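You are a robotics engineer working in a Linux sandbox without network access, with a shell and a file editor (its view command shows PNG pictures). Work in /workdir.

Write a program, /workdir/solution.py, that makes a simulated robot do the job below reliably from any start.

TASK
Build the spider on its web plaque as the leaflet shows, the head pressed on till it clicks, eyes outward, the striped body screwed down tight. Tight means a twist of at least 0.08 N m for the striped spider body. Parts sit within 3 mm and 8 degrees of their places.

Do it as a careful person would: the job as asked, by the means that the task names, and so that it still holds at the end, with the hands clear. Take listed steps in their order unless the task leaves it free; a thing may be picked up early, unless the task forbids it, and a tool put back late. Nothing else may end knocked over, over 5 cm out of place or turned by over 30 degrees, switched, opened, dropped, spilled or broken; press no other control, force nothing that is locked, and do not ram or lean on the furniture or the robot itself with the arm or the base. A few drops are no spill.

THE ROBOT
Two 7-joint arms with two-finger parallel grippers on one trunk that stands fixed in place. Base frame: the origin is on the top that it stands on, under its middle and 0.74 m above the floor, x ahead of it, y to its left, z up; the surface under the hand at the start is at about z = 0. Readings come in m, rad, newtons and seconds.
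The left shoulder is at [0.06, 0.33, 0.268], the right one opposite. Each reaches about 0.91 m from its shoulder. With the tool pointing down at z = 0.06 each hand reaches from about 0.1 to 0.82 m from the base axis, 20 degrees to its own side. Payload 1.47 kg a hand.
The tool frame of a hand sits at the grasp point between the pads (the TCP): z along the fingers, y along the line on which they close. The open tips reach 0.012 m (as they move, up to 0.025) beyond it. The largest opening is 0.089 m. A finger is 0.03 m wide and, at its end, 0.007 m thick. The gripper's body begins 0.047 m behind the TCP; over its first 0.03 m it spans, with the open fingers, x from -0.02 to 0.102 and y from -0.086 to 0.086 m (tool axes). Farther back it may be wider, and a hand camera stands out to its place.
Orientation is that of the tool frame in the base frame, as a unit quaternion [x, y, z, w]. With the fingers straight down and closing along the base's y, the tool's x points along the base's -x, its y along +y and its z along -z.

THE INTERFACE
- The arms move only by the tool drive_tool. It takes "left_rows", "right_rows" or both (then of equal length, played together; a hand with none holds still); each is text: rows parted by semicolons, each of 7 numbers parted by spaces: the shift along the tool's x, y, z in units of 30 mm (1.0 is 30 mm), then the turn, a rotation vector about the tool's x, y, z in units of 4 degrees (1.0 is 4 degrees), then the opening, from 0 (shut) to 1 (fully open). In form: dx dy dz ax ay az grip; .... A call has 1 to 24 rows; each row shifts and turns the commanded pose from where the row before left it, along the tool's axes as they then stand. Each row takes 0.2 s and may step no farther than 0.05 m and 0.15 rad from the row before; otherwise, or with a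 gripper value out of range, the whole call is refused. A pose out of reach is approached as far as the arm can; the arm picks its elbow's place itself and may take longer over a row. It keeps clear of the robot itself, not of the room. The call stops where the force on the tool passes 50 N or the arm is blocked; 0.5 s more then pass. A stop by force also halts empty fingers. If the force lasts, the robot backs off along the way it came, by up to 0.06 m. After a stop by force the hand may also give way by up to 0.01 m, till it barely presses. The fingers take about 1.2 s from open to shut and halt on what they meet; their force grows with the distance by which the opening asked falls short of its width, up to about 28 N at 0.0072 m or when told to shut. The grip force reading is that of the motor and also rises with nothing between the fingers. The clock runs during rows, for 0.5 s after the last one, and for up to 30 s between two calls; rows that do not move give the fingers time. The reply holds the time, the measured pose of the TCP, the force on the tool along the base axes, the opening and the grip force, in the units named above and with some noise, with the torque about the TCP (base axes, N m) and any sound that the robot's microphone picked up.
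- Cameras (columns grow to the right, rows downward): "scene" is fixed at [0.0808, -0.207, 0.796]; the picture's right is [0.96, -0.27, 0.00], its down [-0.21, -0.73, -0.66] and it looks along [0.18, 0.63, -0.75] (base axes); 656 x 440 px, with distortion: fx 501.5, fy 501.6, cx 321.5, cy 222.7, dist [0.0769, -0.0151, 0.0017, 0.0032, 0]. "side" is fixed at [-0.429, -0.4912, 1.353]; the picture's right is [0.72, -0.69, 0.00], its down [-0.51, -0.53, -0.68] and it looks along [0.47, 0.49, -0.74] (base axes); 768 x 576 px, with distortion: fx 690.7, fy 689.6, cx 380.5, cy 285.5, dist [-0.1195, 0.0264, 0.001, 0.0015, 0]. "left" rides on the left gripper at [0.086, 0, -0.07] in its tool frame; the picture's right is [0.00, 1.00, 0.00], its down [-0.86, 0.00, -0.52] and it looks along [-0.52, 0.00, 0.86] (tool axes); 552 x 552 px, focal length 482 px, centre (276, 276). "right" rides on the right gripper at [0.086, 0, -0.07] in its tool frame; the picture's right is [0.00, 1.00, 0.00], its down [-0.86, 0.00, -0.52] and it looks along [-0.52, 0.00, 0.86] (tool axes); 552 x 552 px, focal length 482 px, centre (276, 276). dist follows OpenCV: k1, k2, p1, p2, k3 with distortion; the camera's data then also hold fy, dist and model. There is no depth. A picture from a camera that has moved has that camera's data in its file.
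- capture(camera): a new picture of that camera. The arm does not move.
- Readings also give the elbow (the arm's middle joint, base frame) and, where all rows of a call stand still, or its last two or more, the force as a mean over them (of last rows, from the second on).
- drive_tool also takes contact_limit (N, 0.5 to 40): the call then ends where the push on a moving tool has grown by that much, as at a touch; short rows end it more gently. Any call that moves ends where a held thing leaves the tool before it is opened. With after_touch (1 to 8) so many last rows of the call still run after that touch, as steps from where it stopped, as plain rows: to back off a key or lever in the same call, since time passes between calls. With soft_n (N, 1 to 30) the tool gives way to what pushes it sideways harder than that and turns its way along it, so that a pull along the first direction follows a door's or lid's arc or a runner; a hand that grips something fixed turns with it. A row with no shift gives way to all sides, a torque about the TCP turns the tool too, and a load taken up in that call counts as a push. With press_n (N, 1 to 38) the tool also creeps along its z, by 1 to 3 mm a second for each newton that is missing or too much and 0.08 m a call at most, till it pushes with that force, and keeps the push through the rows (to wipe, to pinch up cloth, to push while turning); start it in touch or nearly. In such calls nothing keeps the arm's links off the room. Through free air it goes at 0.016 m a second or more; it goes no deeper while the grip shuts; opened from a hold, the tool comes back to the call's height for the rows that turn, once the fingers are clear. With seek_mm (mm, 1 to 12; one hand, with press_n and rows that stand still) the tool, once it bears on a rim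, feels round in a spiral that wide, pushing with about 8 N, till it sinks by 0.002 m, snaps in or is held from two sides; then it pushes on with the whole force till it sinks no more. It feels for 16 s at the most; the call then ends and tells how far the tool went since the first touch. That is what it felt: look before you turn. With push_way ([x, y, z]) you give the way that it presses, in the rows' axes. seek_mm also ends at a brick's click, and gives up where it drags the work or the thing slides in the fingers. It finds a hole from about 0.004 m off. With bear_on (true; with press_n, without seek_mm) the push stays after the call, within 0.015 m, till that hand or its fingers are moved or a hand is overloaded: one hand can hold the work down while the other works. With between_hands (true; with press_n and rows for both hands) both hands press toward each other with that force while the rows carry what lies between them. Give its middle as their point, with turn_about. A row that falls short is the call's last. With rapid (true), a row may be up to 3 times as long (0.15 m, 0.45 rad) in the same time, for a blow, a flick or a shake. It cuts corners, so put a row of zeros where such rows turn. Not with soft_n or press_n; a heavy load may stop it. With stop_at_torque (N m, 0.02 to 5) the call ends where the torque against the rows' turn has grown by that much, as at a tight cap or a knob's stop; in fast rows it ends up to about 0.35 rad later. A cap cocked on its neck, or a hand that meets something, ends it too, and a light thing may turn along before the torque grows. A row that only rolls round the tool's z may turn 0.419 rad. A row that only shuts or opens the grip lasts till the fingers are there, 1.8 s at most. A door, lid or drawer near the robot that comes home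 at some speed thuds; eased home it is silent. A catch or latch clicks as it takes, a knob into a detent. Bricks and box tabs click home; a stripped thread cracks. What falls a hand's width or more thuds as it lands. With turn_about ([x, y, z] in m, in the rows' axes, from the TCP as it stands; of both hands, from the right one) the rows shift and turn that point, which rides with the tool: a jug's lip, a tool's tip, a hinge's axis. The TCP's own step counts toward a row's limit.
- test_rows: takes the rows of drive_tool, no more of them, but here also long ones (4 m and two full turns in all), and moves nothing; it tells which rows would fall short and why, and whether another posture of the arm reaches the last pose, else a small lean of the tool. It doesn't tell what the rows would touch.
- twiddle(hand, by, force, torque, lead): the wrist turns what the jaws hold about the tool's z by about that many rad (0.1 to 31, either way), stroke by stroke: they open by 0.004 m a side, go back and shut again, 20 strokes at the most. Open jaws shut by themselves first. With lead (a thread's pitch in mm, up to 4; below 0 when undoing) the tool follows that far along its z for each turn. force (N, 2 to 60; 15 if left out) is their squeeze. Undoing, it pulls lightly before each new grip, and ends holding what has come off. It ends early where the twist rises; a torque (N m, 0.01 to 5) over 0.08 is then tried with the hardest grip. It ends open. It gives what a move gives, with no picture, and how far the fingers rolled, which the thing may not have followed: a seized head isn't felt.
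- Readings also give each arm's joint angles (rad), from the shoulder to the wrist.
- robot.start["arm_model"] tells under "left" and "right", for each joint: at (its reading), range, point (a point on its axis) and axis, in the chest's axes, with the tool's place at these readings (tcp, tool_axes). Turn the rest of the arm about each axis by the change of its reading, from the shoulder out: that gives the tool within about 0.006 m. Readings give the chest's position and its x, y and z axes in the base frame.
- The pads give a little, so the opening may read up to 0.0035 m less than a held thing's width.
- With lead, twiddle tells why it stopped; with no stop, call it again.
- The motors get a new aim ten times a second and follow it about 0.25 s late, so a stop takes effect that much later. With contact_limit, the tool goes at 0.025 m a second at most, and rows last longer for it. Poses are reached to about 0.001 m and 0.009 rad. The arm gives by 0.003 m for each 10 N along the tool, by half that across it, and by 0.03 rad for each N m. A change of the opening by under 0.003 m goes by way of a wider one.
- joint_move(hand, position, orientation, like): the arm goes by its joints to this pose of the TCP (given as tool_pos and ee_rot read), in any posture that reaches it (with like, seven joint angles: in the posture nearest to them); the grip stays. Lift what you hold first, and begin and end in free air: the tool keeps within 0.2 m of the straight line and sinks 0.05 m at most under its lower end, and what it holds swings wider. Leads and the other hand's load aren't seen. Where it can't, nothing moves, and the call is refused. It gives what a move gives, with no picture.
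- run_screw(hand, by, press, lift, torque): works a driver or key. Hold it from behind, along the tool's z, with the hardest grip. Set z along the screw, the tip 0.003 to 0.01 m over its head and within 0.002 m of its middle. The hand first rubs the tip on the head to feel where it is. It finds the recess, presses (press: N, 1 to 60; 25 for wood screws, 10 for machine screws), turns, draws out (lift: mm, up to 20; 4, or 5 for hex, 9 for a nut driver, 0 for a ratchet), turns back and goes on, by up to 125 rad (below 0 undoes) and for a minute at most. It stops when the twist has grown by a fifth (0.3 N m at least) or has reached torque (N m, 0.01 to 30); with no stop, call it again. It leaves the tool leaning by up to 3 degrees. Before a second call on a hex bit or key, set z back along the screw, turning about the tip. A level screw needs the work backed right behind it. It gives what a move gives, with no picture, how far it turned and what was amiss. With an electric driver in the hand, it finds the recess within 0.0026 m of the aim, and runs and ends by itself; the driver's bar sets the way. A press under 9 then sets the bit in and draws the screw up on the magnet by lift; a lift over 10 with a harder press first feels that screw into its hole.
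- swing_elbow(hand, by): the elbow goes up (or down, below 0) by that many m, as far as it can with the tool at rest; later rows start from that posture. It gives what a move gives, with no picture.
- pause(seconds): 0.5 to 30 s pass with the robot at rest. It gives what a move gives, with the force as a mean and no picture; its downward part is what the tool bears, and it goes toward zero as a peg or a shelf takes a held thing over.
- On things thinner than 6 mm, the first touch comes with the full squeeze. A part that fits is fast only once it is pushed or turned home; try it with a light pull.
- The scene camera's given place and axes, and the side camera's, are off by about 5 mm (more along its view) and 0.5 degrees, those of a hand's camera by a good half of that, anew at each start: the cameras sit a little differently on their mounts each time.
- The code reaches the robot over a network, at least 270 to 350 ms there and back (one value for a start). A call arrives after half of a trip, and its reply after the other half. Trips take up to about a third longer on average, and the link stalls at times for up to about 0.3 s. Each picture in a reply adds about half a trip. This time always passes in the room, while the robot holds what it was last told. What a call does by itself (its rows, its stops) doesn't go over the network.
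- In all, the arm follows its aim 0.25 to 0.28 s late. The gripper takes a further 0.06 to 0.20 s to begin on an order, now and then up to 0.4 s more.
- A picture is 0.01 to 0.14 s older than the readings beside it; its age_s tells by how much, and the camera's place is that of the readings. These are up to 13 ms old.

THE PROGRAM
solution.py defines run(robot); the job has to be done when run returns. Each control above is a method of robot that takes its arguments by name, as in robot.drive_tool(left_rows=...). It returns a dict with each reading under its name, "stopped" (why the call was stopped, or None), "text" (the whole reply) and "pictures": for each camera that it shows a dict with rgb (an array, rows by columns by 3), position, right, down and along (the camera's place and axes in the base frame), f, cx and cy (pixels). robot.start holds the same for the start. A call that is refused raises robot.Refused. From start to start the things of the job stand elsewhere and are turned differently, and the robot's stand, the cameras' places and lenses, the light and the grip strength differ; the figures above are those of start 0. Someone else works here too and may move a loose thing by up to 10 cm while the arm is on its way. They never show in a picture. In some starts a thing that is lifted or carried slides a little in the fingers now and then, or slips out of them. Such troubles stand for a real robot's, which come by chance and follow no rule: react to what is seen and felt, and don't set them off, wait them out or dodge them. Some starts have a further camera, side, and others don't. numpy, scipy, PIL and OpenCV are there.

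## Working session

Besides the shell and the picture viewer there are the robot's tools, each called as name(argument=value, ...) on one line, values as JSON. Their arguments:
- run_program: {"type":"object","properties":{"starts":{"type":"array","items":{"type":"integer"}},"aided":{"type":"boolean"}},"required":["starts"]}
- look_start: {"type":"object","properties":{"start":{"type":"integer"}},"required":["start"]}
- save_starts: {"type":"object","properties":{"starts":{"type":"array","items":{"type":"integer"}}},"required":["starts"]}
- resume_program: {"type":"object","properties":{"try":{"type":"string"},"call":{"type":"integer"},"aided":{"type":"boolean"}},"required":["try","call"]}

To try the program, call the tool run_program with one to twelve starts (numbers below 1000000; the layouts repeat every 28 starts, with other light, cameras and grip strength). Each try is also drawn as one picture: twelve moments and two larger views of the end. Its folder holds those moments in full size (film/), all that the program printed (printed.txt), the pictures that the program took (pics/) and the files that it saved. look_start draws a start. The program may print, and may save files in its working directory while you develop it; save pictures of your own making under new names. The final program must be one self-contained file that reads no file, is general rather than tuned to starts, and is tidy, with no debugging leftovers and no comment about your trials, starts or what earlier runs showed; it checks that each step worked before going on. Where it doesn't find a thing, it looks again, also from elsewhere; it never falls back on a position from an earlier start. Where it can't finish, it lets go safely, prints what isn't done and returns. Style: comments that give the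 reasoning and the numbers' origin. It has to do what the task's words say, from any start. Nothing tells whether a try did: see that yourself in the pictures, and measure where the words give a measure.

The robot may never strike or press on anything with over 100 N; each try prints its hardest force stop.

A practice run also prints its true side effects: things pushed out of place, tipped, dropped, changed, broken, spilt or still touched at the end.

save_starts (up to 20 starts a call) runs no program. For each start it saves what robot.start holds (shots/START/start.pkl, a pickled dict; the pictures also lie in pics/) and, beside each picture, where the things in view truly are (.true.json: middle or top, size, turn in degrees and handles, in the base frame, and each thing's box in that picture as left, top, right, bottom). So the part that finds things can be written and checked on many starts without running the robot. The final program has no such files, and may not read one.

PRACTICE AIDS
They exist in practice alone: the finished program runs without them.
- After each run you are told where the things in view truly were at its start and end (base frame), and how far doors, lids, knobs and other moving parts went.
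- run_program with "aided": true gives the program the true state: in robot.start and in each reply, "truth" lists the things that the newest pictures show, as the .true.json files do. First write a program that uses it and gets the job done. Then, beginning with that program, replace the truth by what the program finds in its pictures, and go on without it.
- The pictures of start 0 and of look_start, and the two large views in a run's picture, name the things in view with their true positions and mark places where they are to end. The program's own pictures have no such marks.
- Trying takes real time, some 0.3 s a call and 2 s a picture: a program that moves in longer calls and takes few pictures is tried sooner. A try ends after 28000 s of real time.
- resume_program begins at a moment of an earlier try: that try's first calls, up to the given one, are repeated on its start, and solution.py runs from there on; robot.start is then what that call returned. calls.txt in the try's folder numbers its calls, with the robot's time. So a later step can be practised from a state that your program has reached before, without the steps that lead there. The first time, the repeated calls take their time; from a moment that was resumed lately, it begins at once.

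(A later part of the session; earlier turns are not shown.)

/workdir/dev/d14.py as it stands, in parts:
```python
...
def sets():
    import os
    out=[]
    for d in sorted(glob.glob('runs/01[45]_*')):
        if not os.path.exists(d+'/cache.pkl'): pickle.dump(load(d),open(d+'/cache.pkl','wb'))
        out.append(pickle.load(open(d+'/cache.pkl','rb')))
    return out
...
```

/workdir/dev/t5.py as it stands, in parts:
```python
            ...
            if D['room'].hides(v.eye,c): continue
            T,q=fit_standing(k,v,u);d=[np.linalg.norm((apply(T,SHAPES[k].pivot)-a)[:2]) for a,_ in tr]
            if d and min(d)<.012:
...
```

```bash
cd /workdir && cat src/70_build.py
```

```text
# ---------------------------------------------------------------------------------------------------------------
# The job
# ---------------------------------------------------------------------------------------------------------------

# A part is measured in the hand this high over its seat: lower down, the grey hub behind it would blur its outline.
HOVER = 0.05
# How far above its seat each part begins to enter, and the push that takes it home (the head clicks at about 14 N).
ENTRY = {"short": HUB_Z - WEB_Z, "long": HUB_Z - WEB_Z, "head": HUB_Z - WEB_Z, "body": STUD_Z - BOSS_Z}
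PUSH = {"short": 6, "long": 6, "head": 20, "body": 5}
# The body drops over its stud till this much is left for the thread.  It is tightened to well over the 0.08 N m asked.
THREAD, TWIST = 4.5 * MM, 0.2


def over(T):
    return [shift(z=HOVER) @ T]


def back_and_up(T):
    return [T @ shift(z=-HOVER), shift(z=HOVER) @ T]


class Builder:
    """The left arm builds the spider; the kit lies before it, mostly out of the right arm's reach."""

    def __init__(self, robot):
        self.room = Room()
        self.arm, self.idle = Arm(robot, "left", self.room), Arm(robot, "right", self.room)
        self.arm.other, self.idle.other = self.idle, self.arm
        self.sight = Sight(robot, self.arm, self.room)
        self.kind, self.held = None, None         # what is in the hand, and its pose in the tool frame
        self.refusals = 0                         # how often it would not go into its place when held as it is
        self.lost = None                          # where a part was when it went missing
        self.tight = False

    # Holding

    def hold(self, kind, held):
        self.kind, self.held = kind, held
        self.arm.load = np.zeros((0, 4)) if kind is None else SHAPES[kind].spheres_at(held)
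        self.arm.least_gap = -np.inf if kind is None else 0.5 * WIDTH[kind]

    def let_go(self, gap):
        self.hold(None, None)
        self.arm.grip(gap)

    def measure_hold(self, view):
        """See how the part sits in the fingers: it may have turned as they shut, or slid since."""
        shape, T = SHAPES[self.kind], view.tool @ self.held
        found = fit(shape, [view], T, [.002, .001, .002, .02, .1, .1 if self.kind == "head" else .02], (9, 6, 4, 2.5, 2))
        if found[1] < 0.7:
            centre = shift(*apply(self.held, shape.pivot))
            guesses = [view.tool @ centre @ shift(x, 0, z) @ spin(y=a) @ inverse(centre) @ self.held
                       for x, z, a in product((-4 * MM, 4 * MM), (0, 5 * MM), (-0.3, 0, 0.3))]
            other = best_fit(self.kind, [view], guesses, [.004] * 3 + [.2] * 3, ())
            found = other if other[1] > found[1] + 0.08 else found
        log("hold", self.kind, change_between(T, found[0], shape.pivot) * np.r_[[1000] * 3, [1 / DEG] * 3], found[1], self.arm.gap, view=view, kind=self.kind, T=found[0])
        if found[1] < 0.35:
            self.refusals += 1
            raise Setback("it does not sit in the fingers as it should")
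        self.hold(self.kind, inverse(view.tool) @ found[0])

    def rise(self):
        """Up from among the things on the table, or back along the fingers if there is no room above."""
        arm = self.arm
        spheres = np.vstack([hand_spheres(arm.gap), arm.load])
        short = TRAVEL_FLOOR + 0.012 - (apply(arm.tool, spheres[:, :3])[:, 2] - spheres[:, 3]).min()
        if short > 0.005:
            ways = [shift(z=short) @ arm.tool, arm.tool @ shift(z=-short)]
            free = [T for T in ways if arm.clear_to(T, margin=0, things=np.zeros((0, 4)), floor=-1) is not None]
            arm.move((free or ways[1:])[0], step=0.015)

    # Taking a part

    def at_seat(self, kind):
        """How clearances are reckoned on the plaque.  The spheres stand 2 mm proud of the legs' flat sides."""
        return dict(gap=RELEASE[kind], margin=-3 * MM, things=self.sight.things(), load=np.zeros((0, 4)), floor=WEB_Z + 4 * MM)

    def seat_poses(self, number, held):
        """Tool poses that put a part that is held so into this seat; the body goes on any way round."""
        kind, seat = SEATS[number]
        return [(0, self.sight.plaque @ seat @ spin(z=a * DEG) @ inverse(held)) for a in range(0, 360, 30 if kind == "body" else 360)]

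    def choose(self, kind):
        """A loose part of this kind whose pose is sure.  One that has fallen on the plaque comes first."""
        sight = self.sight
        for distance in (0.42, 0.3, 0.24, None):
            tried = []
            while True:
                parts = [p for p in sight.loose if p.kind == kind and p not in tried]
                if not parts or len(tried) == 6:
                    break
                part = max(parts, key=lambda p: min(p.share, 0.6) - 0.05 * len(p.failed)
                           + 0.2 * sight.on_plaque(p.centre) - 0.05 * np.linalg.norm(p.centre - self.arm.tool[:3, 3]))
                likely = part.share > LIKELY[kind]
                if sight.examine(part):
                    return part
                tried.append(part)
                if likely and part not in sight.loose:
                    sight.search(part.centre, 0.36, radius=0.2)
            if distance:
                sight.search(sight.plaque[:3, 3], distance)
        raise Trouble(f"no {NAMES[kind]} is to be found")

    def grasp_poses(self, part, number, how):
        """The tool poses at which a part might be taken, each with its cost and its grasp."""
        arm, kind, shape = self.arm, part.kind, SHAPES[part.kind]
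        hand, things = hand_spheres(how["gap"]), how["things"]
        column = arm.chain.spheres(arm.q, hand)
        column = np.c_[column[0][0], column[1]][column[2] == 0]
        seat_costs, out = {}, []
        for grasp in GRASPS[kind]:
            T = part.T @ grasp.at
            centres = apply(T, hand[:, :3])[None]
            if (slant(T) > 58 * DEG or self.room.distance(centres, hand[:, 3], how["floor"]) < how["margin"]
                    or nearest(centres, hand[:, 3], column[:, :3], column[:, 3]) < 12 * MM
                    or nearest(centres, hand[:, 3], things[:, :3], things[:, 3]) < how["margin"]):
                continue
            # If it cannot go straight to its seat, the part is stood up on a free spot and taken anew.
            after = DETOUR + max(slant(grasp.held) - 45 * DEG, 0) * 8
            if grasp.direct and kind == SEATS[number][0]:
                key = 0 if kind == "body" else grasp.held.round(6).tobytes()
                if key not in seat_costs:
                    ways = arm.ways_in(self.seat_poses(number, inverse(grasp.held)), over, **self.at_seat(kind))
                    seat_costs[key] = min([strain(q)[0] for q, _ in islice(ways, 2)], default=np.inf)
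                after = min(after, seat_costs[key] + 5 * slant(grasp.held))
            shunned = sum(6 * (gap_between(T, other)[1] < 25 * DEG) for other in part.failed)
            out.append((grasp.cost + 4 * slant(T) + after + shunned, T, grasp))
        return out

    def fetch(self, part, number):
        """Take a part and lift it."""
        arm, sight, kind, shape = self.arm, self.sight, part.kind, SHAPES[part.kind]
        things = sight.things(but=part)
        for opening, margin in ((OPEN[kind], 2.5 * MM), (RELEASE[kind] + 3 * MM, -2 * MM)):
            floor = (WEB_Z if sight.on_plaque(part.centre) else 0) + 2.5 * MM - margin
            how = dict(gap=opening, margin=margin, things=things, floor=floor)
            poses = self.grasp_poses(part, number, how)
            if abs(arm.opening * FULL_GAP - opening) > MM:
                arm.grip(opening)
            T = arm.enter([p[:2] for p in poses], back_and_up, **how)
            if T is not None:
                break
        else:
            part.failed.append(np.eye(4))
            raise Setback("there is no way to it")
        cost, _, grasp = next(p for p in poses if p[1] is T)
        view = sight.look()
        seen, share = best_fit(kind, [view], [part.T], STANDING[kind] if lean(part.T) < 0.3 else [.002] * 3 + [.05] * 3, sight.mounted())
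        log("fetch", kind, six(part.T), "cost", cost, "slant", slant(T) / DEG, "grasp", six(grasp.held), "q", arm.q, "change", six(inverse(part.T) @ seen), share, view=view, kind=kind, T=seen)
        if share < 0.35:
            part.failed.append(T)
            raise Setback("it is not where it was")
        part.T, T = seen, seen @ grasp.at
        part.failed.append(T)
        arm.move(T, step=0.01, contact_limit=5)
        if arm.reading["stopped"] and gap_between(arm.tool, T)[0] > 2.5 * MM:
            arm.move(arm.tool @ shift(z=-HOVER))
            raise Setback("the fingers met something")
        if not arm.reading["stopped"]:
            arm.settle(T, within=1.2 * MM if grasp.cost < 6 else 0.5 * MM)
        arm.grip(0)
        log("shut", arm.gap, six(inverse(T) @ arm.tool), arm.force)
        if abs(arm.gap - WIDTH[kind]) > 5 * MM + (grasp.cost >= 6) * 6 * MM:
            arm.grip(opening)
            arm.move(arm.tool @ shift(z=-HOVER))
            raise Setback("the fingers missed it")
        sight.loose.remove(part)
        self.room.things = sight.things()
        self.hold(kind, inverse(grasp.held))
        self.refusals = 0 if grasp.direct and kind == SEATS[number][0] else 2
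        arm.move(shift(z=HOVER) @ arm.tool, step=0.015)

    # Standing it up on the table

    def free_spots(self):
        """The best few bare places on the table, well clear of the robot's foot, the wall and the leaflet."""
        sight, things = self.sight, self.sight.things()
        room = np.minimum(ndimage.distance_transform_edt(ndimage.binary_closing(sight.bare)) * 0.005, 0.06)[::3, ::3].ravel()
        cells = TABLE[::3, ::3].reshape(-1, 3)
        room = np.minimum(room, np.linalg.norm(cells[:, None, :2] - things[:, :2], axis=2).min(1) - 0.01)
        room = np.minimum(room, np.linalg.norm(cells - sight.plaque[:3, 3], axis=1) - WEB_RADIUS)
        reach = np.linalg.norm((cells - SHOULDER["left"])[:, :2], axis=1)
        cramped = np.maximum.reduce([0.27 - reach, reach - 0.55, 0.085 - self.room.free(cells), 0.2 - np.linalg.norm(cells, axis=1),
                                     0.13 - (self.room.wall - cells[:, 1]), 0.1 - cells[:, 0], 0 * reach])
        cost = 150 * (0.06 - room) + 100 * cramped + 4 * np.linalg.norm(cells - sight.plaque[:3, 3], axis=1)
        spots = []
        for i in np.argsort(cost):
            if room[i] > 0.025 and len(spots) < 6 and all(np.linalg.norm(cells[i] - c) > 0.05 for _, c in spots):
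                spots.append((cost[i], cells[i]))
        return spots

    def standing_poses(self, spots):
        """Tool poses that stand the held part on these spots, or turn it as far toward upright as the hand can."""
        shape, hand = SHAPES[self.kind], hand_spheres(OPEN[self.kind])
        now = self.arm.tool @ self.held
        for left in np.arange(0, 180, 15) * DEG:
            T = levelled(now, shape.pivot, max(lean(now) - left, 0))
            T = shift(*-apply(T, shape.pivot)[:2], -apply(T, shape.corners)[:, 2].min()) @ T @ inverse(self.held)
            if slant(T) < 62 * DEG and self.room.distance(apply(T, hand[:, :3]) * [0, 0, 1], hand[:, 3]) > 0:
                break
        return [(cost, shift(*spot) @ spin(z=a * DEG) @ T) for cost, spot in spots for a in range(0, 360, 30)]

    def set_down(self):
        """Stand the held part on a free spot, from where it can be taken as it should."""
        arm, sight, kind = self.arm, self.sight, self.kind
        how = dict(gap=OPEN[kind], margin=-MM, things=sight.things(), load=np.zeros((0, 4)))
        spots = self.free_spots()
        for _ in range(3):
            T = arm.enter(self.standing_poses(spots), lambda T: back_and_up(T)[::-1], **how)
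            if T is None:
                raise Setback("there is no room to put it down")
            spot = apply(T @ self.held, SHAPES[kind].pivot) * [1, 1, 0]
            self.refusals = 2
            try:
                self.measure_hold(sight.look())
            except Slipped:
                raise
            except Setback:
                pass                      # put down as it is, it can be looked at from all sides
            T = self.standing_poses([(0, spot)])[0][1]
            if arm.clear_to(T, **how) is not None:
                break
        else:
            raise Setback("there is no room to put it down")
        arm.move(shift(z=0.012) @ T, step=0.015, contact_limit=5)
        arm.move(shift(z=-4 * MM) @ T, step=2 * MM, contact_limit=2)
        log("set down", kind, six(T @ self.held), six(inverse(T) @ arm.tool), arm.force)
        sight.loose.append(Part(kind, arm.tool @ self.held, 0.6))
        self.let_go(OPEN[kind])
        arm.move(arm.tool @ shift(z=-HOVER), step=0.015)

    # Putting it in its place

    def line_up(self, number):
        """Bring the held part just over its seat, going by where the camera sees both.  Gives the tool's pose at home."""
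        arm, sight, kind, shape = self.arm, self.sight, self.kind, SHAPES[self.kind]
        for _ in range(4):
            T = arm.enter(self.seat_poses(number, self.held), over, **self.at_seat(kind))
            if T is None:
                break
            seat = inverse(sight.plaque) @ T @ self.held
            view = sight.look()
            self.measure_hold(view)
            if not sight.track_plaque(view, [(shape, view.tool @ self.held)]):
                sight.locate_plaque((shape, self.held))
                continue
            T = sight.plaque @ seat @ inverse(self.held)
            if slant(T) > (5 if kind == "body" else 40) * DEG:
                break
            if arm.clear_to(T, **self.at_seat(kind)) is None:
                continue
            arm.move(shift(z=ENTRY[kind] + 5 * MM) @ T, step=0.012, contact_limit=3)
            if arm.reading["stopped"]:
                raise Setback("something is in the way")
            view = sight.look()
            if not sight.track_plaque(view, [(shape, view.tool @ self.held)]):
                self.rise()
                continue
            T = sight.plaque @ seat @ inverse(self.held)
            arm.settle(shift(z=ENTRY[kind] + 3 * MM) @ T)
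            return T
        self.refusals = 2
        raise Setback("it cannot be brought to its place when held so")

    def put_on(self, number):
        """Push the held part home; for the body, down to where its thread begins."""
        arm, sight, kind = self.arm, self.sight, self.kind
        home = self.line_up(number)
        self.refusals += 1
        down = dict(push_way=(home[:3, :3].T @ (0, 0, -1)).tolist())
        within = THREAD + 2.5 * MM if kind == "body" else 3 * MM

        def height():
            return arm.tool[2, 3] - home[2, 3]

        log("lined up", kind, six(inverse(home) @ arm.tool))
        arm.drive(arm.still(8), press_n=3, **down)
        log("lowered", height() * 1000, arm.force)
        if height() > within + (6 * MM if kind == "head" else 0):
            arm.drive(arm.still(3), press_n=4, seek_mm=3, **down)
            log("sought", height() * 1000, arm.force)
        clicked = False
        if height() < ENTRY[kind] - 3 * MM:
            for push in (PUSH[kind], 30) if kind == "head" else (PUSH[kind],):
                clicked = clicked or "heard: snap" in arm.drive(arm.still(6), press_n=push, **down)["text"]
                log("pushed", height() * 1000, arm.force, clicked)
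        if height() > within or kind == "head" and not clicked and height() > 0.5 * MM:
            raise Setback("it does not go home")
        sight.seated.append(number)
        self.let_go(RELEASE[kind])
        if kind != "body":
            arm.move(shift(z=HOVER) @ arm.tool, step=0.01)
            self.check(sight.look(), [number])

    def check(self, view, numbers):
        """See that these parts sit in their places.  Any that do not count as loose again."""
        sight = self.sight
        if not sight.track_plaque(view):
            view = sight.locate_plaque()
        for number in numbers:
            kind, seat = SEATS[number]
            for attempt in range(3):
                others = [m for i, m in zip(sight.seated, sight.mounted()) if i != number]
                T, share = best_fit(kind, [view], [sight.plaque @ seat], [.0015] * 3 + [.06] * 3, others)
                off = change_between(sight.plaque @ seat, T, SHAPES[kind].pivot)
                log("check", number, off * np.r_[[1000] * 3, [1 / DEG] * 3], share)
                # A little inside the 3 mm and 8 degrees that are allowed.
                if share > 0.4 and np.linalg.norm(off[:3]) < 2.6 * MM and np.linalg.norm(off[3:]) < 7 * DEG:
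                    break
                sides = (heading(T) + 2.2 + 1.9 * attempt,)
                view = attempt < 2 and sight.look_at(apply(T, SHAPES[kind].pivot), 0.2, sides) or view
                if not sight.track_plaque(view):
                    view = sight.locate_plaque()
            else:
                if BODY in sight.seated:
                    raise Trouble(f"the {NAMES[kind]} does not sit in its place")
                sight.seated.remove(number)
                self.lost = apply(T, SHAPES[kind].pivot)

    # Screwing the body down

    def turning_room(self, way, how):
        """How far the hand can roll this way about its fingers, which is clockwise for +1."""
        q, angle = self.arm.q, 0.0
        while angle < 4.7:
            q = self.arm.clear_to(self.arm.tool @ spin(z=way * (angle + 0.3)), q, **how)
            if q is None or joint_room(q)[0] < 0.15:
                break
            angle += 0.3
        return angle

    def roll(self, angle, step, **how):
        """Roll about the fingers.  True if it ran to its end."""
        count = int(np.ceil(abs(angle) / step - 1e-6))
        for first in range(0, count, 24):
            rows = min(count - first, 24)
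            aim = self.arm.aim @ spin(z=angle * rows / count)
            row = np.r_[np.zeros(5), angle / count / ROW_TURN, self.arm.opening]
            if self.arm.drive([row] * rows, None if how else aim, **how)["stopped"]:
                return False
        return True

    def screw(self):
        """Turn the body stroke by stroke, pressing so that the plaque stays put, till the twist rises."""
        arm, sight = self.arm, self.sight
        how = dict(self.at_seat("body"), things=np.zeros((0, 4)), margin=5 * MM)
        grip = BODY_SEAT @ shift(z=THREAD / 2 + SHAPES["body"].pivot[2] + RISE["body"])

        def around_body():
            return sight.plaque @ grip @ spin(z=heading(inverse(sight.plaque) @ arm.tool) + np.pi) @ DOWN

        if gap_between(arm.tool, around_body())[0] > 0.008:
            sight.locate_plaque()
            arm.grip(OPEN["body"])
            if arm.enter([(0, sight.plaque @ grip @ spin(z=a * DEG) @ DOWN) for a in range(0, 360, 30)], over, **how) is None:
                raise Setback("there is no way to the body")
            if not sight.track_plaque(sight.look()) or not arm.move(around_body(), step=0.01, contact_limit=5):
                raise Setback("the fingers do not get round the body")
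        turned = 0.0
        while turned < 32:                # the thread has three turns
            arm.move(around_body())
            self.roll(-self.turning_room(-1, how), 0.3)
            if not sight.track_plaque(sight.look()):
                raise Setback("the plaque is not where it was")
            arm.settle(around_body())
            arm.grip(0)
            if abs(arm.gap - WIDTH["body"]) > 5 * MM:
                raise Trouble("the body is not on its stud")
            # Slow rows, as a stop takes effect a quarter of a second late.
            stroke = self.turning_room(1, how)
            ran = self.roll(stroke, 0.1, press_n=10, stop_at_torque=0.6 * TWIST)
            turned += max(stroke, 1.0)
            log("stroke", stroke, ran, arm.read("ft_torque"), arm.force, arm.tool[:3, 3], arm.q)
            if not ran:
                self.roll(min(self.turning_room(1, how), 0.5), 0.04, press_n=15, stop_at_torque=max(TWIST - arm.read("ft_torque")[2], 0.05))
                self.tight = arm.read("ft_torque")[2] > 0.75 * TWIST
                log("tighten", arm.read("ft_torque"), arm.force)
            arm.grip(RELEASE["body"])
            if self.tight:
                break
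        arm.move(shift(z=HOVER) @ arm.tool, step=0.01)
        if not self.tight:
            raise Trouble("the body does not get tight")

    # The order of things

    def step(self):
        """Do what comes next."""
        sight = self.sight
        number = next((i for i in range(len(SEATS)) if i not in sight.seated), None)
        if self.lost is not None:
            near, self.lost = self.lost, None
            self.arm.grip(OPEN["short"])
            sight.search(near, 0.3, radius=0.35)
        elif number is None:
            self.screw()
        elif self.kind is None:
            if number == BODY and not self.legs_checked:      # the body will lock the legs in
                self.check(sight.locate_plaque(), list(sight.seated))
                self.legs_checked = len(sight.seated) == BODY
            else:
                self.fetch(self.choose(SEATS[number][0]), number)
        elif self.refusals < 2 and self.kind == SEATS[number][0]:
            self.put_on(number)
        else:
            self.set_down()

    def build(self):
        self.legs_checked = False
        self.idle.go([(0, shift(0.3, -0.33, 0.36) @ DOWN)])
        self.arm.grip(OPEN["short"])
        self.sight.survey()
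        for _ in range(90):               # some 25 steps when all goes well
            try:
                self.rise()
                self.step()
            except Slipped:
                log("SLIPPED", self.kind, self.arm.tool[:3, 3])
                self.lost = self.arm.tool[:3, 3]
                self.hold(None, None)
            except Setback as why:
                log("SETBACK", why)
            if self.tight:
                self.check(self.sight.locate_plaque(), list(self.sight.seated))
                return
        raise Trouble("too much went wrong")

    def withdraw(self):
        """Put down whatever is in the hand, and take the hand clear."""
        try:
            if self.kind is not None:
                self.rise()
                self.set_down()
        except Setback:
            self.arm.move(shift(z=-self.arm.tool[2, 3]) @ self.arm.tool, step=5 * MM, contact_limit=2)
            self.let_go(self.arm.gap + 0.012)
        if self.arm.opening == 0:
            self.let_go(self.arm.gap + 0.01)
        self.rise()


def run(robot):
    builder = Builder(robot)
    try:
        builder.build()
        print("The spider is built and its body is tight.")
    except (Trouble, robot.Refused) as why:
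        missing = [NAMES[kind] for i, (kind, _) in enumerate(SEATS) if i not in builder.sight.seated]
        print(f"Not done: {why}.  Not in place: {', '.join(missing) or 'nothing'}.  The body is {'' if builder.tight else 'not '}tight.")
    builder.withdraw()
```

```bash
cd /workdir && sed -i 's#runs/01\[45\]_\*#runs/014_*#' dev/d14.py && sed -i 's/fit_standing/fit_resting/' dev/t5.py && cat dev/build.py dev/lay.py dev/feas.py && python3 dev/build.py && wc -l solution.py
```

```text
import sys,glob
def build(extra=(),out='solution.py',upto='99'):
    fs=[f for f in sorted(glob.glob('/workdir/src/*.py')) if f.split('/')[-1][:2]<=upto]
    open(out,'w').write(''.join(open(f).read() for f in fs+list(extra)))
if __name__=='__main__':
    a=sys.argv[1:]; upto='99'
    if a and a[0].isdigit(): upto=a.pop(0)
    build(a,'/workdir/solution.py',upto); build([],'/workdir/dev/S.py')
import sys;sys.path[:0]=['.','dev']
from S import *;from truths import truth;import pickle
np.set_printoptions(precision=3,suppress=True,linewidth=170)
NAMES={'short spider leg':'short','long spider leg':'long','spider head':'head','striped spider body':'body','web plaque':'plaque'}
def true_pose(t):
    k=NAMES[t['name']];x,y,_=t['centre'];T=upright(x,y,t['foot_top_z'][0],t['yaw']*DEG)
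    return T@{'short':shift(-.0225),'long':shift(-.029)}.get(k,spin(z=-np.pi/2))
def start(s): return pickle.load(open(f'shots/{s%28 if s>27 and not __import__("os").path.exists(f"shots/{s}") else s}/start.pkl','rb'))
def parts(s): return [(NAMES[t['name']],true_pose(t),t) for t in truth(s) if t['name'] in NAMES]
def leaflet(s): return max([t for t in truth(s) if 'leaflet' in t['name']] or [dict(centre=[.6,.3,0],yaw=-90,name='?')],key=lambda t:t['centre'][1])
if __name__=='__main__':
  for s in range(28):
    P=parts(s);pl=[p for p in P if p[0]=='plaque'][0];o=[p for p in P if p[0]!='plaque'];c=np.array([p[2]['centre'][:2] for p in o]);d=np.linalg.norm(c[:,None]-c,axis=2)+9*np.eye(len(c))
    lf=leaflet(s);col=np.linalg.norm(c-[.06,.33],axis=1)
    print(s,len(o),'plq',pl[2]['centre'][:2],round(heading(pl[1])/DEG),'r',np.linalg.norm(np.array(pl[2]['centre'][:2])-[.06,.33]).round(2),'leaf',lf['centre'][:2],lf['yaw'],lf['name'][:-7],'sep',d.min().round(3),'toplq',np.linalg.norm(c-pl[2]['centre'][:2],axis=1).min().round(3),'col',[(o[i][0][0],float(col[i].round(2))) for i in np.argsort(col) if col[i]<.2],'xy',c.min(0),c.max(0),[(p[0],p[2]['foot_top_z'][0],p[2]['tilt']) for p in o if p[2]['foot_top_z'][0]>0 or p[2]['tilt']])
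from lay import *
import time
class Rb:
    def __init__(s,st): s.start=dict(st)
def arms(s):
    st=start(s);rb=Rb(st);room=Room();L,R=Arm(rb,'left',room),Arm(rb,'right',room);L.other,R.other=R,L
    R.reading=dict(st);R.reading['right_joint angles']=[0,-.3,0,2.3,0,1.1,0];return L,R,room
if __name__=='__main__':
    L,R,room=arms(0);room.wall=.62
    for z in (.06,.11):
      print('z',z)
      for r in (.1,.12,.14,.16,.18,.2,.22,.24,.26):
        row=[]
        for yaw in range(0,360,30):
            q=L.chain.postures(shift(.06+r,.33,z)@spin(z=yaw*DEG)@DOWN);ok=(L.slack(q,gap=.03,margin=.003)>=0)&(joint_room(q)>.1) if len(q) else np.zeros(0,bool)
            a=q[ok&(q[:,5]>.2)] if len(q) else q;b=q[ok&(q[:,5]<-.2)] if len(q) else q
            row.append(f'{len(a):3d}/{len(b):3d}')
        print(r,' '.join(row))
    for r in (.14,.18,.21):
        q=L.chain.postures(shift(.06+r,.33,.06)@DOWN);q=q[(L.slack(q,gap=.03,margin=.003)>=0)&(joint_room(q)>.1)];print(r,q[np.argsort(L.effort(q))[:40:8]].round(2))
1956 solution.py
```

run_program(starts=[1])

```text
start 1: the program ran to its end; ended at 345 s after 514 calls; force stops 0; side effects: none; picture: runs/015_start1/film.png
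truly, at the start (base frame, m): web plaque middle [0.396, 0.267, 0.02], turned -92.0 degrees; long spider leg middle [0.131, 0.203, 0.021], turned -123.0 degrees; long spider leg middle [0.221, 0.254, 0.021], turned 21.0 degrees; long spider leg middle [0.195, 0.525, 0.021], turned -23.0 degrees; long spider leg middle [0.315, 0.501, 0.023], turned 165.0 degrees; short spider leg middle [0.156, 0.017, 0.019], turned -48.0 degrees; short spider leg middle [0.195, 0.189, 0.019], turned 67.0 degrees; short spider leg middle [0.367, -0.033, 0.019], turned -63.0 degrees; short spider leg middle [0.256, 0.354, 0.019], turned -177.0 degrees; spider head middle [0.158, 0.385, 0.014], turned 40.0 degrees; striped spider body middle [0.413, 0.072, 0.021], turned 84.0 degrees; long leg holder middle [0.373, 0.453, 0.007], turned 57.0 degrees; short leg holder middle [0.29, 0.086, 0.007], turned -90.0 degrees; flat skeleton foot middle [0.41, -0.12, 0.006], turned -93.0 degrees; shin bone middle [0.33, -0.12, 0.006], turned -76.0 degrees; forearm bone middle [0.245, -0.12, 0.006], turned -77.0 degrees
truly, at the end (base frame, m): web plaque middle [0.396, 0.267, 0.02], turned -92.0 degrees; long spider leg middle [0.131, 0.203, 0.021], turned -123.0 degrees; long spider leg middle [0.221, 0.254, 0.021], turned 21.0 degrees; long spider leg middle [0.195, 0.525, 0.021], turned -23.0 degrees; long spider leg middle [0.315, 0.501, 0.023], turned 165.0 degrees; short spider leg middle [0.156, 0.017, 0.019], turned -48.0 degrees; short spider leg middle [0.195, 0.189, 0.019], turned 67.0 degrees; short spider leg middle [0.367, -0.033, 0.019], turned -63.0 degrees; short spider leg middle [0.256, 0.354, 0.019], turned -177.0 degrees; spider head middle [0.444, -0.037, 0.016],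 turned 0.0 degrees; striped spider body middle [0.413, 0.072, 0.021], turned 84.0 degrees; flat skeleton foot middle [0.41, -0.12, 0.006], turned -93.0 degrees; shin bone middle [0.33, -0.12, 0.006], turned -76.0 degrees; upper arm bone middle [0.41, -0.175, 0.006], turned -97.0 degrees; flat skeleton hand middle [0.33, -0.175, 0.006], turned -96.0 degrees; short leg holder middle [0.29, 0.086, 0.007], turned -90.0 degrees
Not done: too much went wrong.  Not in place: head, short leg, short leg, short leg, short leg, long leg, long leg, long leg, long leg, body.  The body is not tight.
```

```bash
cd /workdir && cut -c1-330 runs/015_start1/log.txt | head -70
```

```text
    1 room 0.584 [array([520., 292.,   0.,   0.,   0.,   2.])]
   17 [0] calibrated [ 4.   1.9 -4.3  0.1  0.   0.3] [396.1 266.2   0.    0.    0.   27.5] 0.161
   18 [1] notice [('short', 0.78, 255, 354, 30), ('long', 0.91, 315, 502, 34)]
   20 [2] notice [('short', 0.85, 256, 354, 29), ('long', 0.99, 316, 503, 35), ('short', 0.89, 195, 190, 29), ('short', 0.44, 373, -35, 31), ('long', 0.74, 222, 254, 34), ('long', 0.84, 130, 202, 35), ('head', 0.72, 158, 385, 12)]
   26 [3] notice [('short', 0.85, 256, 354, 29), ('short', 0.85, 194, 191, 29), ('short', 0.98, 365, -36, 30), ('long', 0.97, 130, 204, 35), ('head', 0.74, 158, 386, 12), ('body', 0.78, 412, 71, 20)]
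   32 [4] notice [('short', 0.85, 194, 191, 29), ('short', 0.45, 371, -34, 29), ('long', 0.92, 223, 256, 34), ('body', 0.69, 414, 71, 18), ('short', 0.78, 156, 16, 30), ('head', 0.48, 73, 13, 12)]
   39 [5] notice [('short', 0.45, 254, 357, 30), ('long', 0.92, 314, 502, 35), ('long', 0.82, 220, 253, 34), ('long', 0.97, 130, 204, 35), ('head', 0.88, 157, 384, 12), ('long', 0.77, 196, 525, 34)]
   39 room 0.592 [array([520., 292.,   0.,   0.,   0.,   1.])]
   45 [6] notice [('head', 0.73, 159, 383, 13)]
   52 refused it found no way there; nothing moved [ 0.302 -0.876 -0.45   2.737  1.936 -0.394  0.08 ] [ 0.65 -0.72 -0.7   3.02  2.53 -0.82  0.18] [0.001]
   54 refused it found no way there; nothing moved [ 0.48  -0.937 -0.501  2.566  2.066 -0.611 -0.087] [ 0.63 -0.71 -0.69  3.01  2.54 -0.81 -2.98] [0.004]
   55 refused it found no way there; nothing moved [ 0.48  -0.937 -0.501  2.566  2.066 -0.611 -0.087] [ 0.33 -0.56 -0.52  2.98  2.73 -0.71 -0.15] [0.004]
   55 refused it found no way there; nothing moved [ 0.48  -0.937 -0.501  2.566  2.066 -0.611 -0.087] [ 0.23 -0.53 -0.46  2.97  2.78 -0.69  2.9 ] [0.006]
   56 refused it found no way there; nothing moved [ 0.48  -0.937 -0.501  2.566  2.066 -0.611 -0.087] [-0.05 -0.47 -0.28  2.95  2.93 -0.66 -0.49] [0.004]
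   57 refused it found no way there; nothing moved [ 0.48  -0.935 -0.499  2.566  2.066 -0.611 -0.086] [ 0.65 -0.72 -0.7   3.02  2.53 -0.82  0.18] [0.001]
   58 refused it found no way there; nothing moved [ 0.48  -0.935 -0.499  2.566  2.066 -0.611 -0.086] [ 0.63 -0.71 -0.69  3.01  2.54 -0.81 -2.98] [0.004]
   58 refused it found no way there; nothing moved [ 0.48  -0.935 -0.499  2.566  2.066 -0.611 -0.086] [ 0.33 -0.56 -0.52  2.98  2.73 -0.71 -0.15] [0.004]
   59 refused it found no way there; nothing moved [ 0.48  -0.935 -0.499  2.566  2.066 -0.611 -0.086] [ 0.23 -0.53 -0.46  2.97  2.78 -0.69  2.9 ] [0.006]
   60 refused it found no way there; nothing moved [ 0.48  -0.935 -0.499  2.566  2.066 -0.611 -0.086] [-0.05 -0.47 -0.28  2.95  2.93 -0.66 -0.49] [0.004]
   60 SETBACK there is no way to it
   68 [7] notice [('head', 0.72, 159, 383, 13)]
   75 refused it found no way there; nothing moved [ 0.66  -0.744 -0.227  2.955  1.782 -0.894  0.08 ] [ 0.61 -0.7  -0.68  3.01  2.54 -0.81  0.14] [0.005]
   76 refused it found no way there; nothing moved [ 0.688 -0.81  -0.237  2.789  1.932 -0.993 -0.175] [ 0.63 -0.71 -0.69  3.01  2.53 -0.81 -2.98] [0.004]
   77 refused it found no way there; nothing moved [ 0.688 -0.81  -0.237  2.789  1.932 -0.993 -0.175] [ 0.29 -0.55 -0.5   2.97  2.75 -0.71 -0.19] [0.005]
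   77 refused it found no way there; nothing moved [ 0.688 -0.81  -0.237  2.789  1.932 -0.993 -0.175] [ 0.23 -0.54 -0.46  2.97  2.78 -0.7   2.9 ] [0.006]
   83 refused it found no way there; nothing moved [-0.737 -0.414 -0.091  2.656 -2.206 -0.604 -1.066] [-0.91 -0.47  0.28  2.95 -2.94 -0.66 -1.18] [0.003]
   85 refused it found no way there; nothing moved [-0.737 -0.41  -0.089  2.655 -2.206 -0.604 -1.063] [-0.91 -0.47  0.28  2.95 -2.94 -0.66 -1.18] [0.003]
   87 refused it found no way there; nothing moved [-0.817 -0.469  0.019  2.515 -2.34  -0.738 -0.829] [-0.89 -0.47  0.26  2.95 -2.95 -0.66  1.98] [0.004]
   90 refused it found no way there; nothing moved [ 0.529  0.133 -1.199  2.581 -2.597 -0.969 -1.019] [ 1.82  0.7  -2.36  2.65 -2.88 -1.19 -1.18] [0.01]
   96 [8] fetch head [158.6 383.4   0.2  -0.1   0.1 -50.4] cost 9.052 slant 15.064 grasp [  5.9   2.3  29.4 168.8  45.2 -22.2] q [ 1.543  0.511 -1.909  2.784 -2.731 -0.785  1.998] change [-1.5 -0.4 -1.7  0.1 -0.2 -0.6] 0.932
  101 shut 0.028 [ 0.1  0.5 -4.1 -0.   0.  -0.1] [ 0.7 -0.3  0.1]
  111 refused it found no way there; nothing moved [ 1.754  0.463 -1.632  2.522 -1.787 -0.326  0.628] [ 1.68 -0.01 -0.55  2.29 -0.32  0.95 -1.13] [0.098]
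  112 refused it found no way there; nothing moved [ 1.754  0.463 -1.632  2.522 -1.787 -0.326  0.628] [ 1.63  0.28 -1.02  2.34 -0.98  0.38 -0.06] [0.026]
  116 refused it found no way there; nothing moved [ 1.623  0.127 -1.141  2.44  -1.323 -0.286  0.559] [ 1.29  0.26 -0.25  2.15 -0.04  0.98 -0.35] [0.039]
  117 refused it found no way there; nothing moved [ 1.623  0.127 -1.141  2.44  -1.323 -0.286  0.559] [ 2.17  0.26 -1.06  2.37 -0.04  0.71 -1.31] [0.039]
  118 refused it found no way there; nothing moved [ 1.623  0.127 -1.141  2.44  -1.323 -0.286  0.559] [ 1.    0.13  0.11  2.35 -0.4   0.76 -1.04] [0.039]
  118 SETBACK there is no room to put it down
  119 refused it found no way there; nothing moved [ 1.623  0.127 -1.141  2.44  -1.323 -0.286  0.559] [ 1.59  0.14 -0.48  2.37 -0.29  0.72 -1.15] [0.039]
  120 refused it found no way there; nothing moved [ 1.623  0.127 -1.141  2.44  -1.323 -0.286  0.559] [ 1.43  0.21 -0.34  2.24 -0.17  0.88 -0.76] [0.039]
  121 refused it found no way there; nothing moved [ 1.623  0.127 -1.141  2.44  -1.323 -0.286  0.559] [ 1.23  0.26 -0.18  2.15 -0.07  0.98 -0.36] [0.039]
  122 refused it found no way there; nothing moved [ 1.623  0.127 -1.141  2.44  -1.323 -0.286  0.559] [ 2.13  0.24 -1.02  2.37 -0.09  0.7  -1.31] [0.039]
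  125 refused it found no way there; nothing moved [ 1.721  0.124 -1.213  2.257 -1.92  -0.325  1.197] [ 1.38  0.2  -0.63  2.19 -0.94  0.34  0.62] [0.126]
  125 SETBACK there is no room to put it down
  126 refused it found no way there; nothing moved [ 1.721  0.124 -1.213  2.257 -1.92  -0.325  1.197] [ 1.55  0.14 -0.44  2.37 -0.31  0.72 -1.16] [0.039]
  127 refused it found no way there; nothing moved [ 1.721  0.124 -1.213  2.257 -1.92  -0.325  1.197] [ 1.39  0.21 -0.3   2.24 -0.19  0.87 -0.76] [0.039]
  128 refused it found no way there; nothing moved [ 1.721  0.124 -1.213  2.257 -1.92  -0.325  1.197] [ 1.46  0.19 -0.68  2.2  -1.    0.33  0.42] [0.132]
  129 refused it found no way there; nothing moved [ 1.721  0.124 -1.213  2.257 -1.92  -0.325  1.197] [ 2.11  0.22 -1.    2.38 -0.11  0.69 -1.31] [0.039]
  130 refused it found no way there; nothing moved [ 1.721  0.124 -1.213  2.257 -1.92  -0.325  1.197] [ 1.35  0.2  -0.6   2.19 -0.95  0.34  0.62] [0.127]
  130 SETBACK there is no room to put it down
  131 refused it found no way there; nothing moved [ 1.721  0.124 -1.213  2.257 -1.92  -0.325  1.197] [ 1.55  0.14 -0.44  2.37 -0.31  0.72 -1.16] [0.039]
  132 refused it found no way there; nothing moved [ 1.721  0.124 -1.213  2.257 -1.92  -0.325  1.197] [ 1.39  0.21 -0.3   2.24 -0.19  0.87 -0.76] [0.039]
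  133 refused it found no way there; nothing moved [ 1.721  0.124 -1.213  2.257 -1.92  -0.325  1.197] [ 1.46  0.19 -0.68  2.2  -1.    0.33  0.42] [0.132]
  133 refused it found no way there; nothing moved [ 1.721  0.124 -1.213  2.257 -1.92  -0.325  1.197] [ 2.11  0.22 -1.    2.38 -0.11  0.69 -1.31] [0.039]
  134 refused it found no way there; nothing moved [ 1.721  0.124 -1.213  2.257 -1.92  -0.325  1.197] [ 1.35  0.2  -0.6   2.19 -0.95  0.34  0.62] [0.127]
  134 SETBACK there is no room to put it down
  136 refused it found no way there; nothing moved [ 1.721  0.124 -1.213  2.257 -1.92  -0.325  1.197] [ 1.55  0.14 -0.44  2.37 -0.31  0.72 -1.16] [0.039]
  137 refused it found no way there; nothing moved [ 1.721  0.124 -1.213  2.257 -1.92  -0.325  1.197] [ 1.39  0.21 -0.3   2.24 -0.19  0.87 -0.76] [0.039]
  137 refused it found no way there; nothing moved [ 1.721  0.124 -1.213  2.257 -1.92  -0.325  1.197] [ 1.46  0.19 -0.68  2.2  -1.    0.33  0.42] [0.132]
  138 refused it found no way there; nothing moved [ 1.721  0.124 -1.213  2.257 -1.92  -0.325  1.197] [ 2.11  0.22 -1.    2.38 -0.11  0.69 -1.31] [0.039]
  139 refused it found no way there; nothing moved [ 1.721  0.124 -1.213  2.257 -1.92  -0.325  1.197] [ 1.35  0.2  -0.6   2.19 -0.95  0.34  0.62] [0.127]
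  139 SETBACK there is no room to put it down
  140 refused it found no way there; nothing moved [ 1.721  0.124 -1.213  2.257 -1.92  -0.325  1.197] [ 1.55  0.14 -0.44  2.37 -0.31  0.72 -1.16] [0.039]
  141 refused it found no way there; nothing moved [ 1.721  0.124 -1.213  2.257 -1.92  -0.325  1.197] [ 1.39  0.21 -0.3   2.24 -0.19  0.87 -0.76] [0.039]
  142 refused it found no way there; nothing moved [ 1.721  0.124 -1.213  2.257 -1.92  -0.325  1.197] [ 1.46  0.19 -0.68  2.2  -1.    0.33  0.42] [0.132]
  143 refused it found no way there; nothing moved [ 1.721  0.124 -1.213  2.257 -1.92  -0.325  1.197] [ 2.11  0.22 -1.    2.38 -0.11  0.69 -1.31] [0.039]
  144 refused it found no way there; nothing moved [ 1.721  0.124 -1.213  2.257 -1.92  -0.325  1.197] [ 1.35  0.2  -0.6   2.19 -0.95  0.34  0.62] [0.127]
  144 SETBACK there is no room to put it down
  145 refused it found no way there; nothing moved [ 1.721  0.124 -1.213  2.257 -1.92  -0.325  1.197] [ 1.55  0.14 -0.44  2.37 -0.31  0.72 -1.16] [0.039]
  146 refused it found no way there; nothing moved [ 1.721  0.124 -1.213  2.257 -1.92  -0.325  1.197] [ 1.39  0.21 -0.3   2.24 -0.19  0.87 -0.76] [0.039]
  147 refused it found no way there; nothing moved [ 1.721  0.124 -1.213  2.257 -1.92  -0.325  1.197] [ 1.46  0.19 -0.68  2.2  -1.    0.33  0.42] [0.132]
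```

View /workdir/runs/015_start1/film.png

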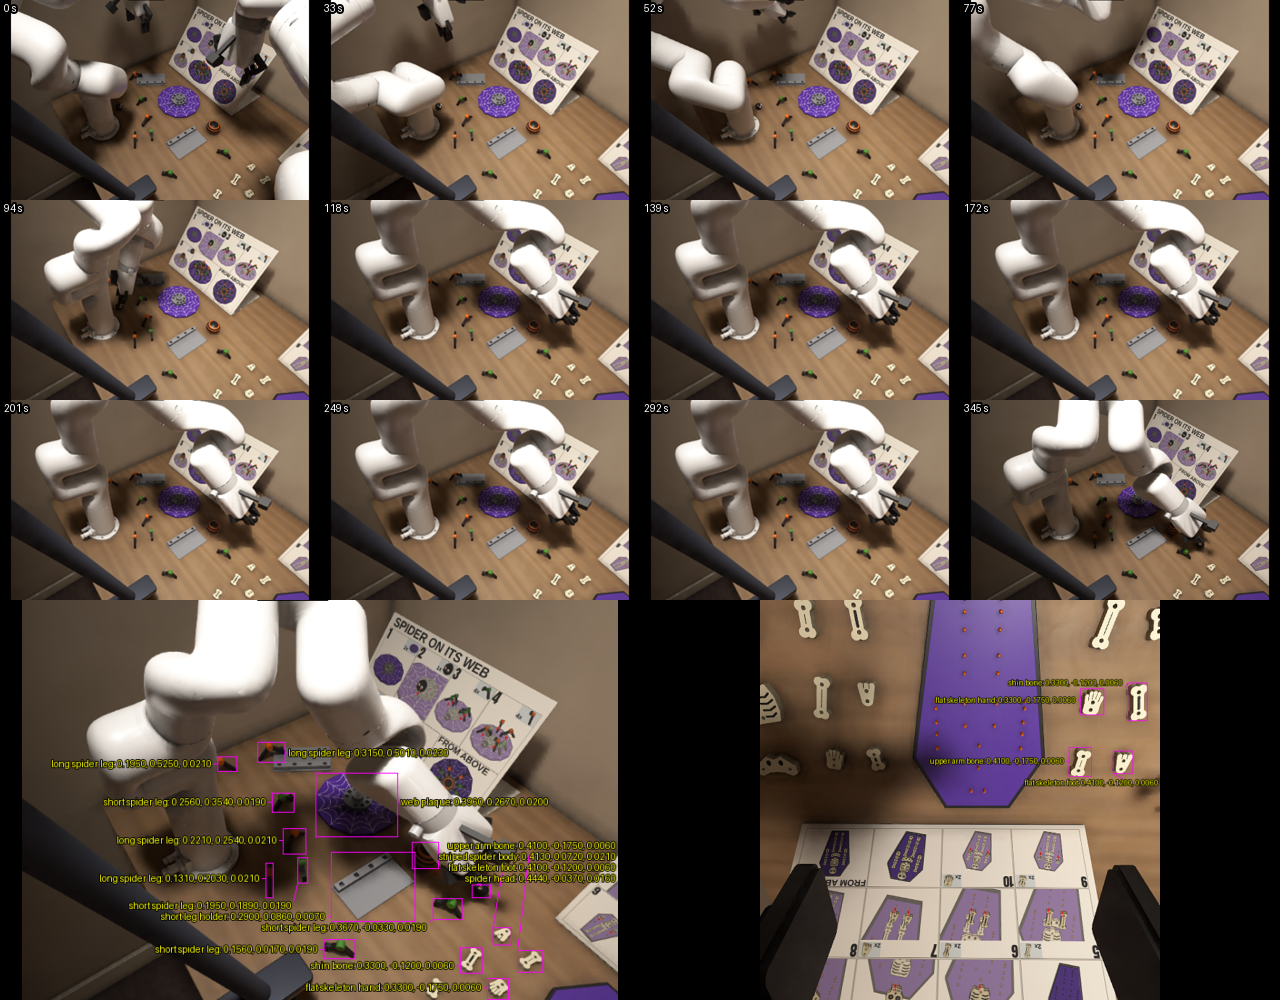

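```bash
cd /workdir && head -75 runs/015_start1/calls.txt | cut -c1-260; tail -30 runs/015_start1/log.txt | cut -c1-250
```

```text
1 2.8 s joint_move
2 4.7 s drive_tool
3 6.7 s joint_move
4 7.0 s capture
5 9.8 s joint_move
6 10.1 s capture
7 12.9 s joint_move
8 13.3 s capture
9 16.9 s joint_move
10 17.3 s capture
11 23.2 s joint_move
12 23.6 s capture
13 26.7 s joint_move
14 27.0 s capture
15 32.4 s joint_move
16 32.7 s capture
17 37.1 s joint_move
18 37.5 s capture
19 40.7 s drive_tool
20 43.7 s joint_move
21 45.9 s joint_move
22 47.7 s joint_move
23 50.8 s drive_tool
24 56.3 s joint_move
25 58.8 s joint_move
26 60.6 s joint_move
27 60.9 s capture
28 64.0 s drive_tool
29 66.9 s joint_move
30 69.4 s joint_move
31 71.2 s joint_move
32 76.7 s joint_move
33 80.1 s joint_move
34 81.9 s drive_tool
35 84.1 s joint_move
36 87.5 s joint_move
37 92.5 s joint_move
38 94.0 s joint_move
39 94.3 s capture
40 97.3 s drive_tool
41 98.4 s drive_tool
42 99.5 s drive_tool
43 101.1 s drive_tool
44 103.0 s drive_tool
45 105.2 s joint_move
46 107.7 s joint_move
47 110.8 s joint_move
48 116.0 s joint_move
49 341.8 s drive_tool
50 343.3 s drive_tool
51 345.2 s drive_tool
  519 refused it found no way there; nothing moved [ 1.721  0.124 -1.213  2.257 -1.92  -0.325  1.197] [ 1.55  0.14 -0.44  2.37 -0.31  0.72 -1.16] [0.039]
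  519 refused it found no way there; nothing moved [ 1.721  0.124 -1.213  2.257 -1.92  -0.325  1.197] [ 1.39  0.21 -0.3   2.24 -0.19  0.87 -0.76] [0.039]
  520 refused it found no way there; nothing moved [ 1.721  0.124 -1.213  2.257 -1.92  -0.325  1.197] [ 1.46  0.19 -0.68  2.2  -1.    0.33  0.42] [0.132]
  521 refused it found no way there; nothing moved [ 1.721  0.124 -1.213  2.257 -1.92  -0.325  1.197] [ 2.11  0.22 -1.    2.38 -0.11  0.69 -1.31] [0.039]
  522 refused it found no way there; nothing moved [ 1.721  0.124 -1.213  2.257 -1.92  -0.325  1.197] [ 1.35  0.2  -0.6   2.19 -0.95  0.34  0.62] [0.127]
  522 SETBACK there is no room to put it down
  523 refused it found no way there; nothing moved [ 1.721  0.124 -1.213  2.257 -1.92  -0.325  1.197] [ 1.55  0.14 -0.44  2.37 -0.31  0.72 -1.16] [0.039]
  524 refused it found no way there; nothing moved [ 1.721  0.124 -1.213  2.257 -1.92  -0.325  1.197] [ 1.39  0.21 -0.3   2.24 -0.19  0.87 -0.76] [0.039]
  525 refused it found no way there; nothing moved [ 1.721  0.124 -1.213  2.257 -1.92  -0.325  1.197] [ 1.46  0.19 -0.68  2.2  -1.    0.33  0.42] [0.132]
  526 refused it found no way there; nothing moved [ 1.721  0.124 -1.213  2.257 -1.92  -0.325  1.197] [ 2.11  0.22 -1.    2.38 -0.11  0.69 -1.31] [0.039]
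  527 refused it found no way there; nothing moved [ 1.721  0.124 -1.213  2.257 -1.92  -0.325  1.197] [ 1.35  0.2  -0.6   2.19 -0.95  0.34  0.62] [0.127]
  527 SETBACK there is no room to put it down
  528 refused it found no way there; nothing moved [ 1.721  0.124 -1.213  2.257 -1.92  -0.325  1.197] [ 1.55  0.14 -0.44  2.37 -0.31  0.72 -1.16] [0.039]
  529 refused it found no way there; nothing moved [ 1.721  0.124 -1.213  2.257 -1.92  -0.325  1.197] [ 1.39  0.21 -0.3   2.24 -0.19  0.87 -0.76] [0.039]
  530 refused it found no way there; nothing moved [ 1.721  0.124 -1.213  2.257 -1.92  -0.325  1.197] [ 1.46  0.19 -0.68  2.2  -1.    0.33  0.42] [0.132]
  531 refused it found no way there; nothing moved [ 1.721  0.124 -1.213  2.257 -1.92  -0.325  1.197] [ 2.11  0.22 -1.    2.38 -0.11  0.69 -1.31] [0.039]
  532 refused it found no way there; nothing moved [ 1.721  0.124 -1.213  2.257 -1.92  -0.325  1.197] [ 1.35  0.2  -0.6   2.19 -0.95  0.34  0.62] [0.127]
  532 SETBACK there is no room to put it down
  533 refused it found no way there; nothing moved [ 1.721  0.124 -1.213  2.257 -1.92  -0.325  1.197] [ 1.55  0.14 -0.44  2.37 -0.31  0.72 -1.16] [0.039]
  534 refused it found no way there; nothing moved [ 1.721  0.124 -1.213  2.257 -1.92  -0.325  1.197] [ 1.39  0.21 -0.3   2.24 -0.19  0.87 -0.76] [0.039]
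  535 refused it found no way there; nothing moved [ 1.721  0.124 -1.213  2.257 -1.92  -0.325  1.197] [ 1.46  0.19 -0.68  2.2  -1.    0.33  0.42] [0.132]
  536 refused it found no way there; nothing moved [ 1.721  0.124 -1.213  2.257 -1.92  -0.325  1.197] [ 2.11  0.22 -1.    2.38 -0.11  0.69 -1.31] [0.039]
  537 refused it found no way there; nothing moved [ 1.721  0.124 -1.213  2.257 -1.92  -0.325  1.197] [ 1.35  0.2  -0.6   2.19 -0.95  0.34  0.62] [0.127]
  537 SETBACK there is no room to put it down
  538 refused it found no way there; nothing moved [ 1.721  0.124 -1.213  2.257 -1.92  -0.325  1.197] [ 1.55  0.14 -0.44  2.37 -0.31  0.72 -1.16] [0.039]
  539 refused it found no way there; nothing moved [ 1.721  0.124 -1.213  2.257 -1.92  -0.325  1.197] [ 1.39  0.21 -0.3   2.24 -0.19  0.87 -0.76] [0.039]
  540 refused it found no way there; nothing moved [ 1.721  0.124 -1.213  2.257 -1.92  -0.325  1.197] [ 1.46  0.19 -0.68  2.2  -1.    0.33  0.42] [0.132]
  541 refused it found no way there; nothing moved [ 1.721  0.124 -1.213  2.257 -1.92  -0.325  1.197] [ 2.11  0.22 -1.    2.38 -0.11  0.69 -1.31] [0.039]
  542 refused it found no way there; nothing moved [ 1.721  0.124 -1.213  2.257 -1.92  -0.325  1.197] [ 1.35  0.2  -0.6   2.19 -0.95  0.34  0.62] [0.127]
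  551 stopped 341.8 stopped in row 19 (left hand): the force on the tool changed by as much as was asked; the commanded pose now lies on the row's line, as far along as the tool got [ 0.427 -0.029  0.034] [0.3 0.7 0.2] 0.028
```

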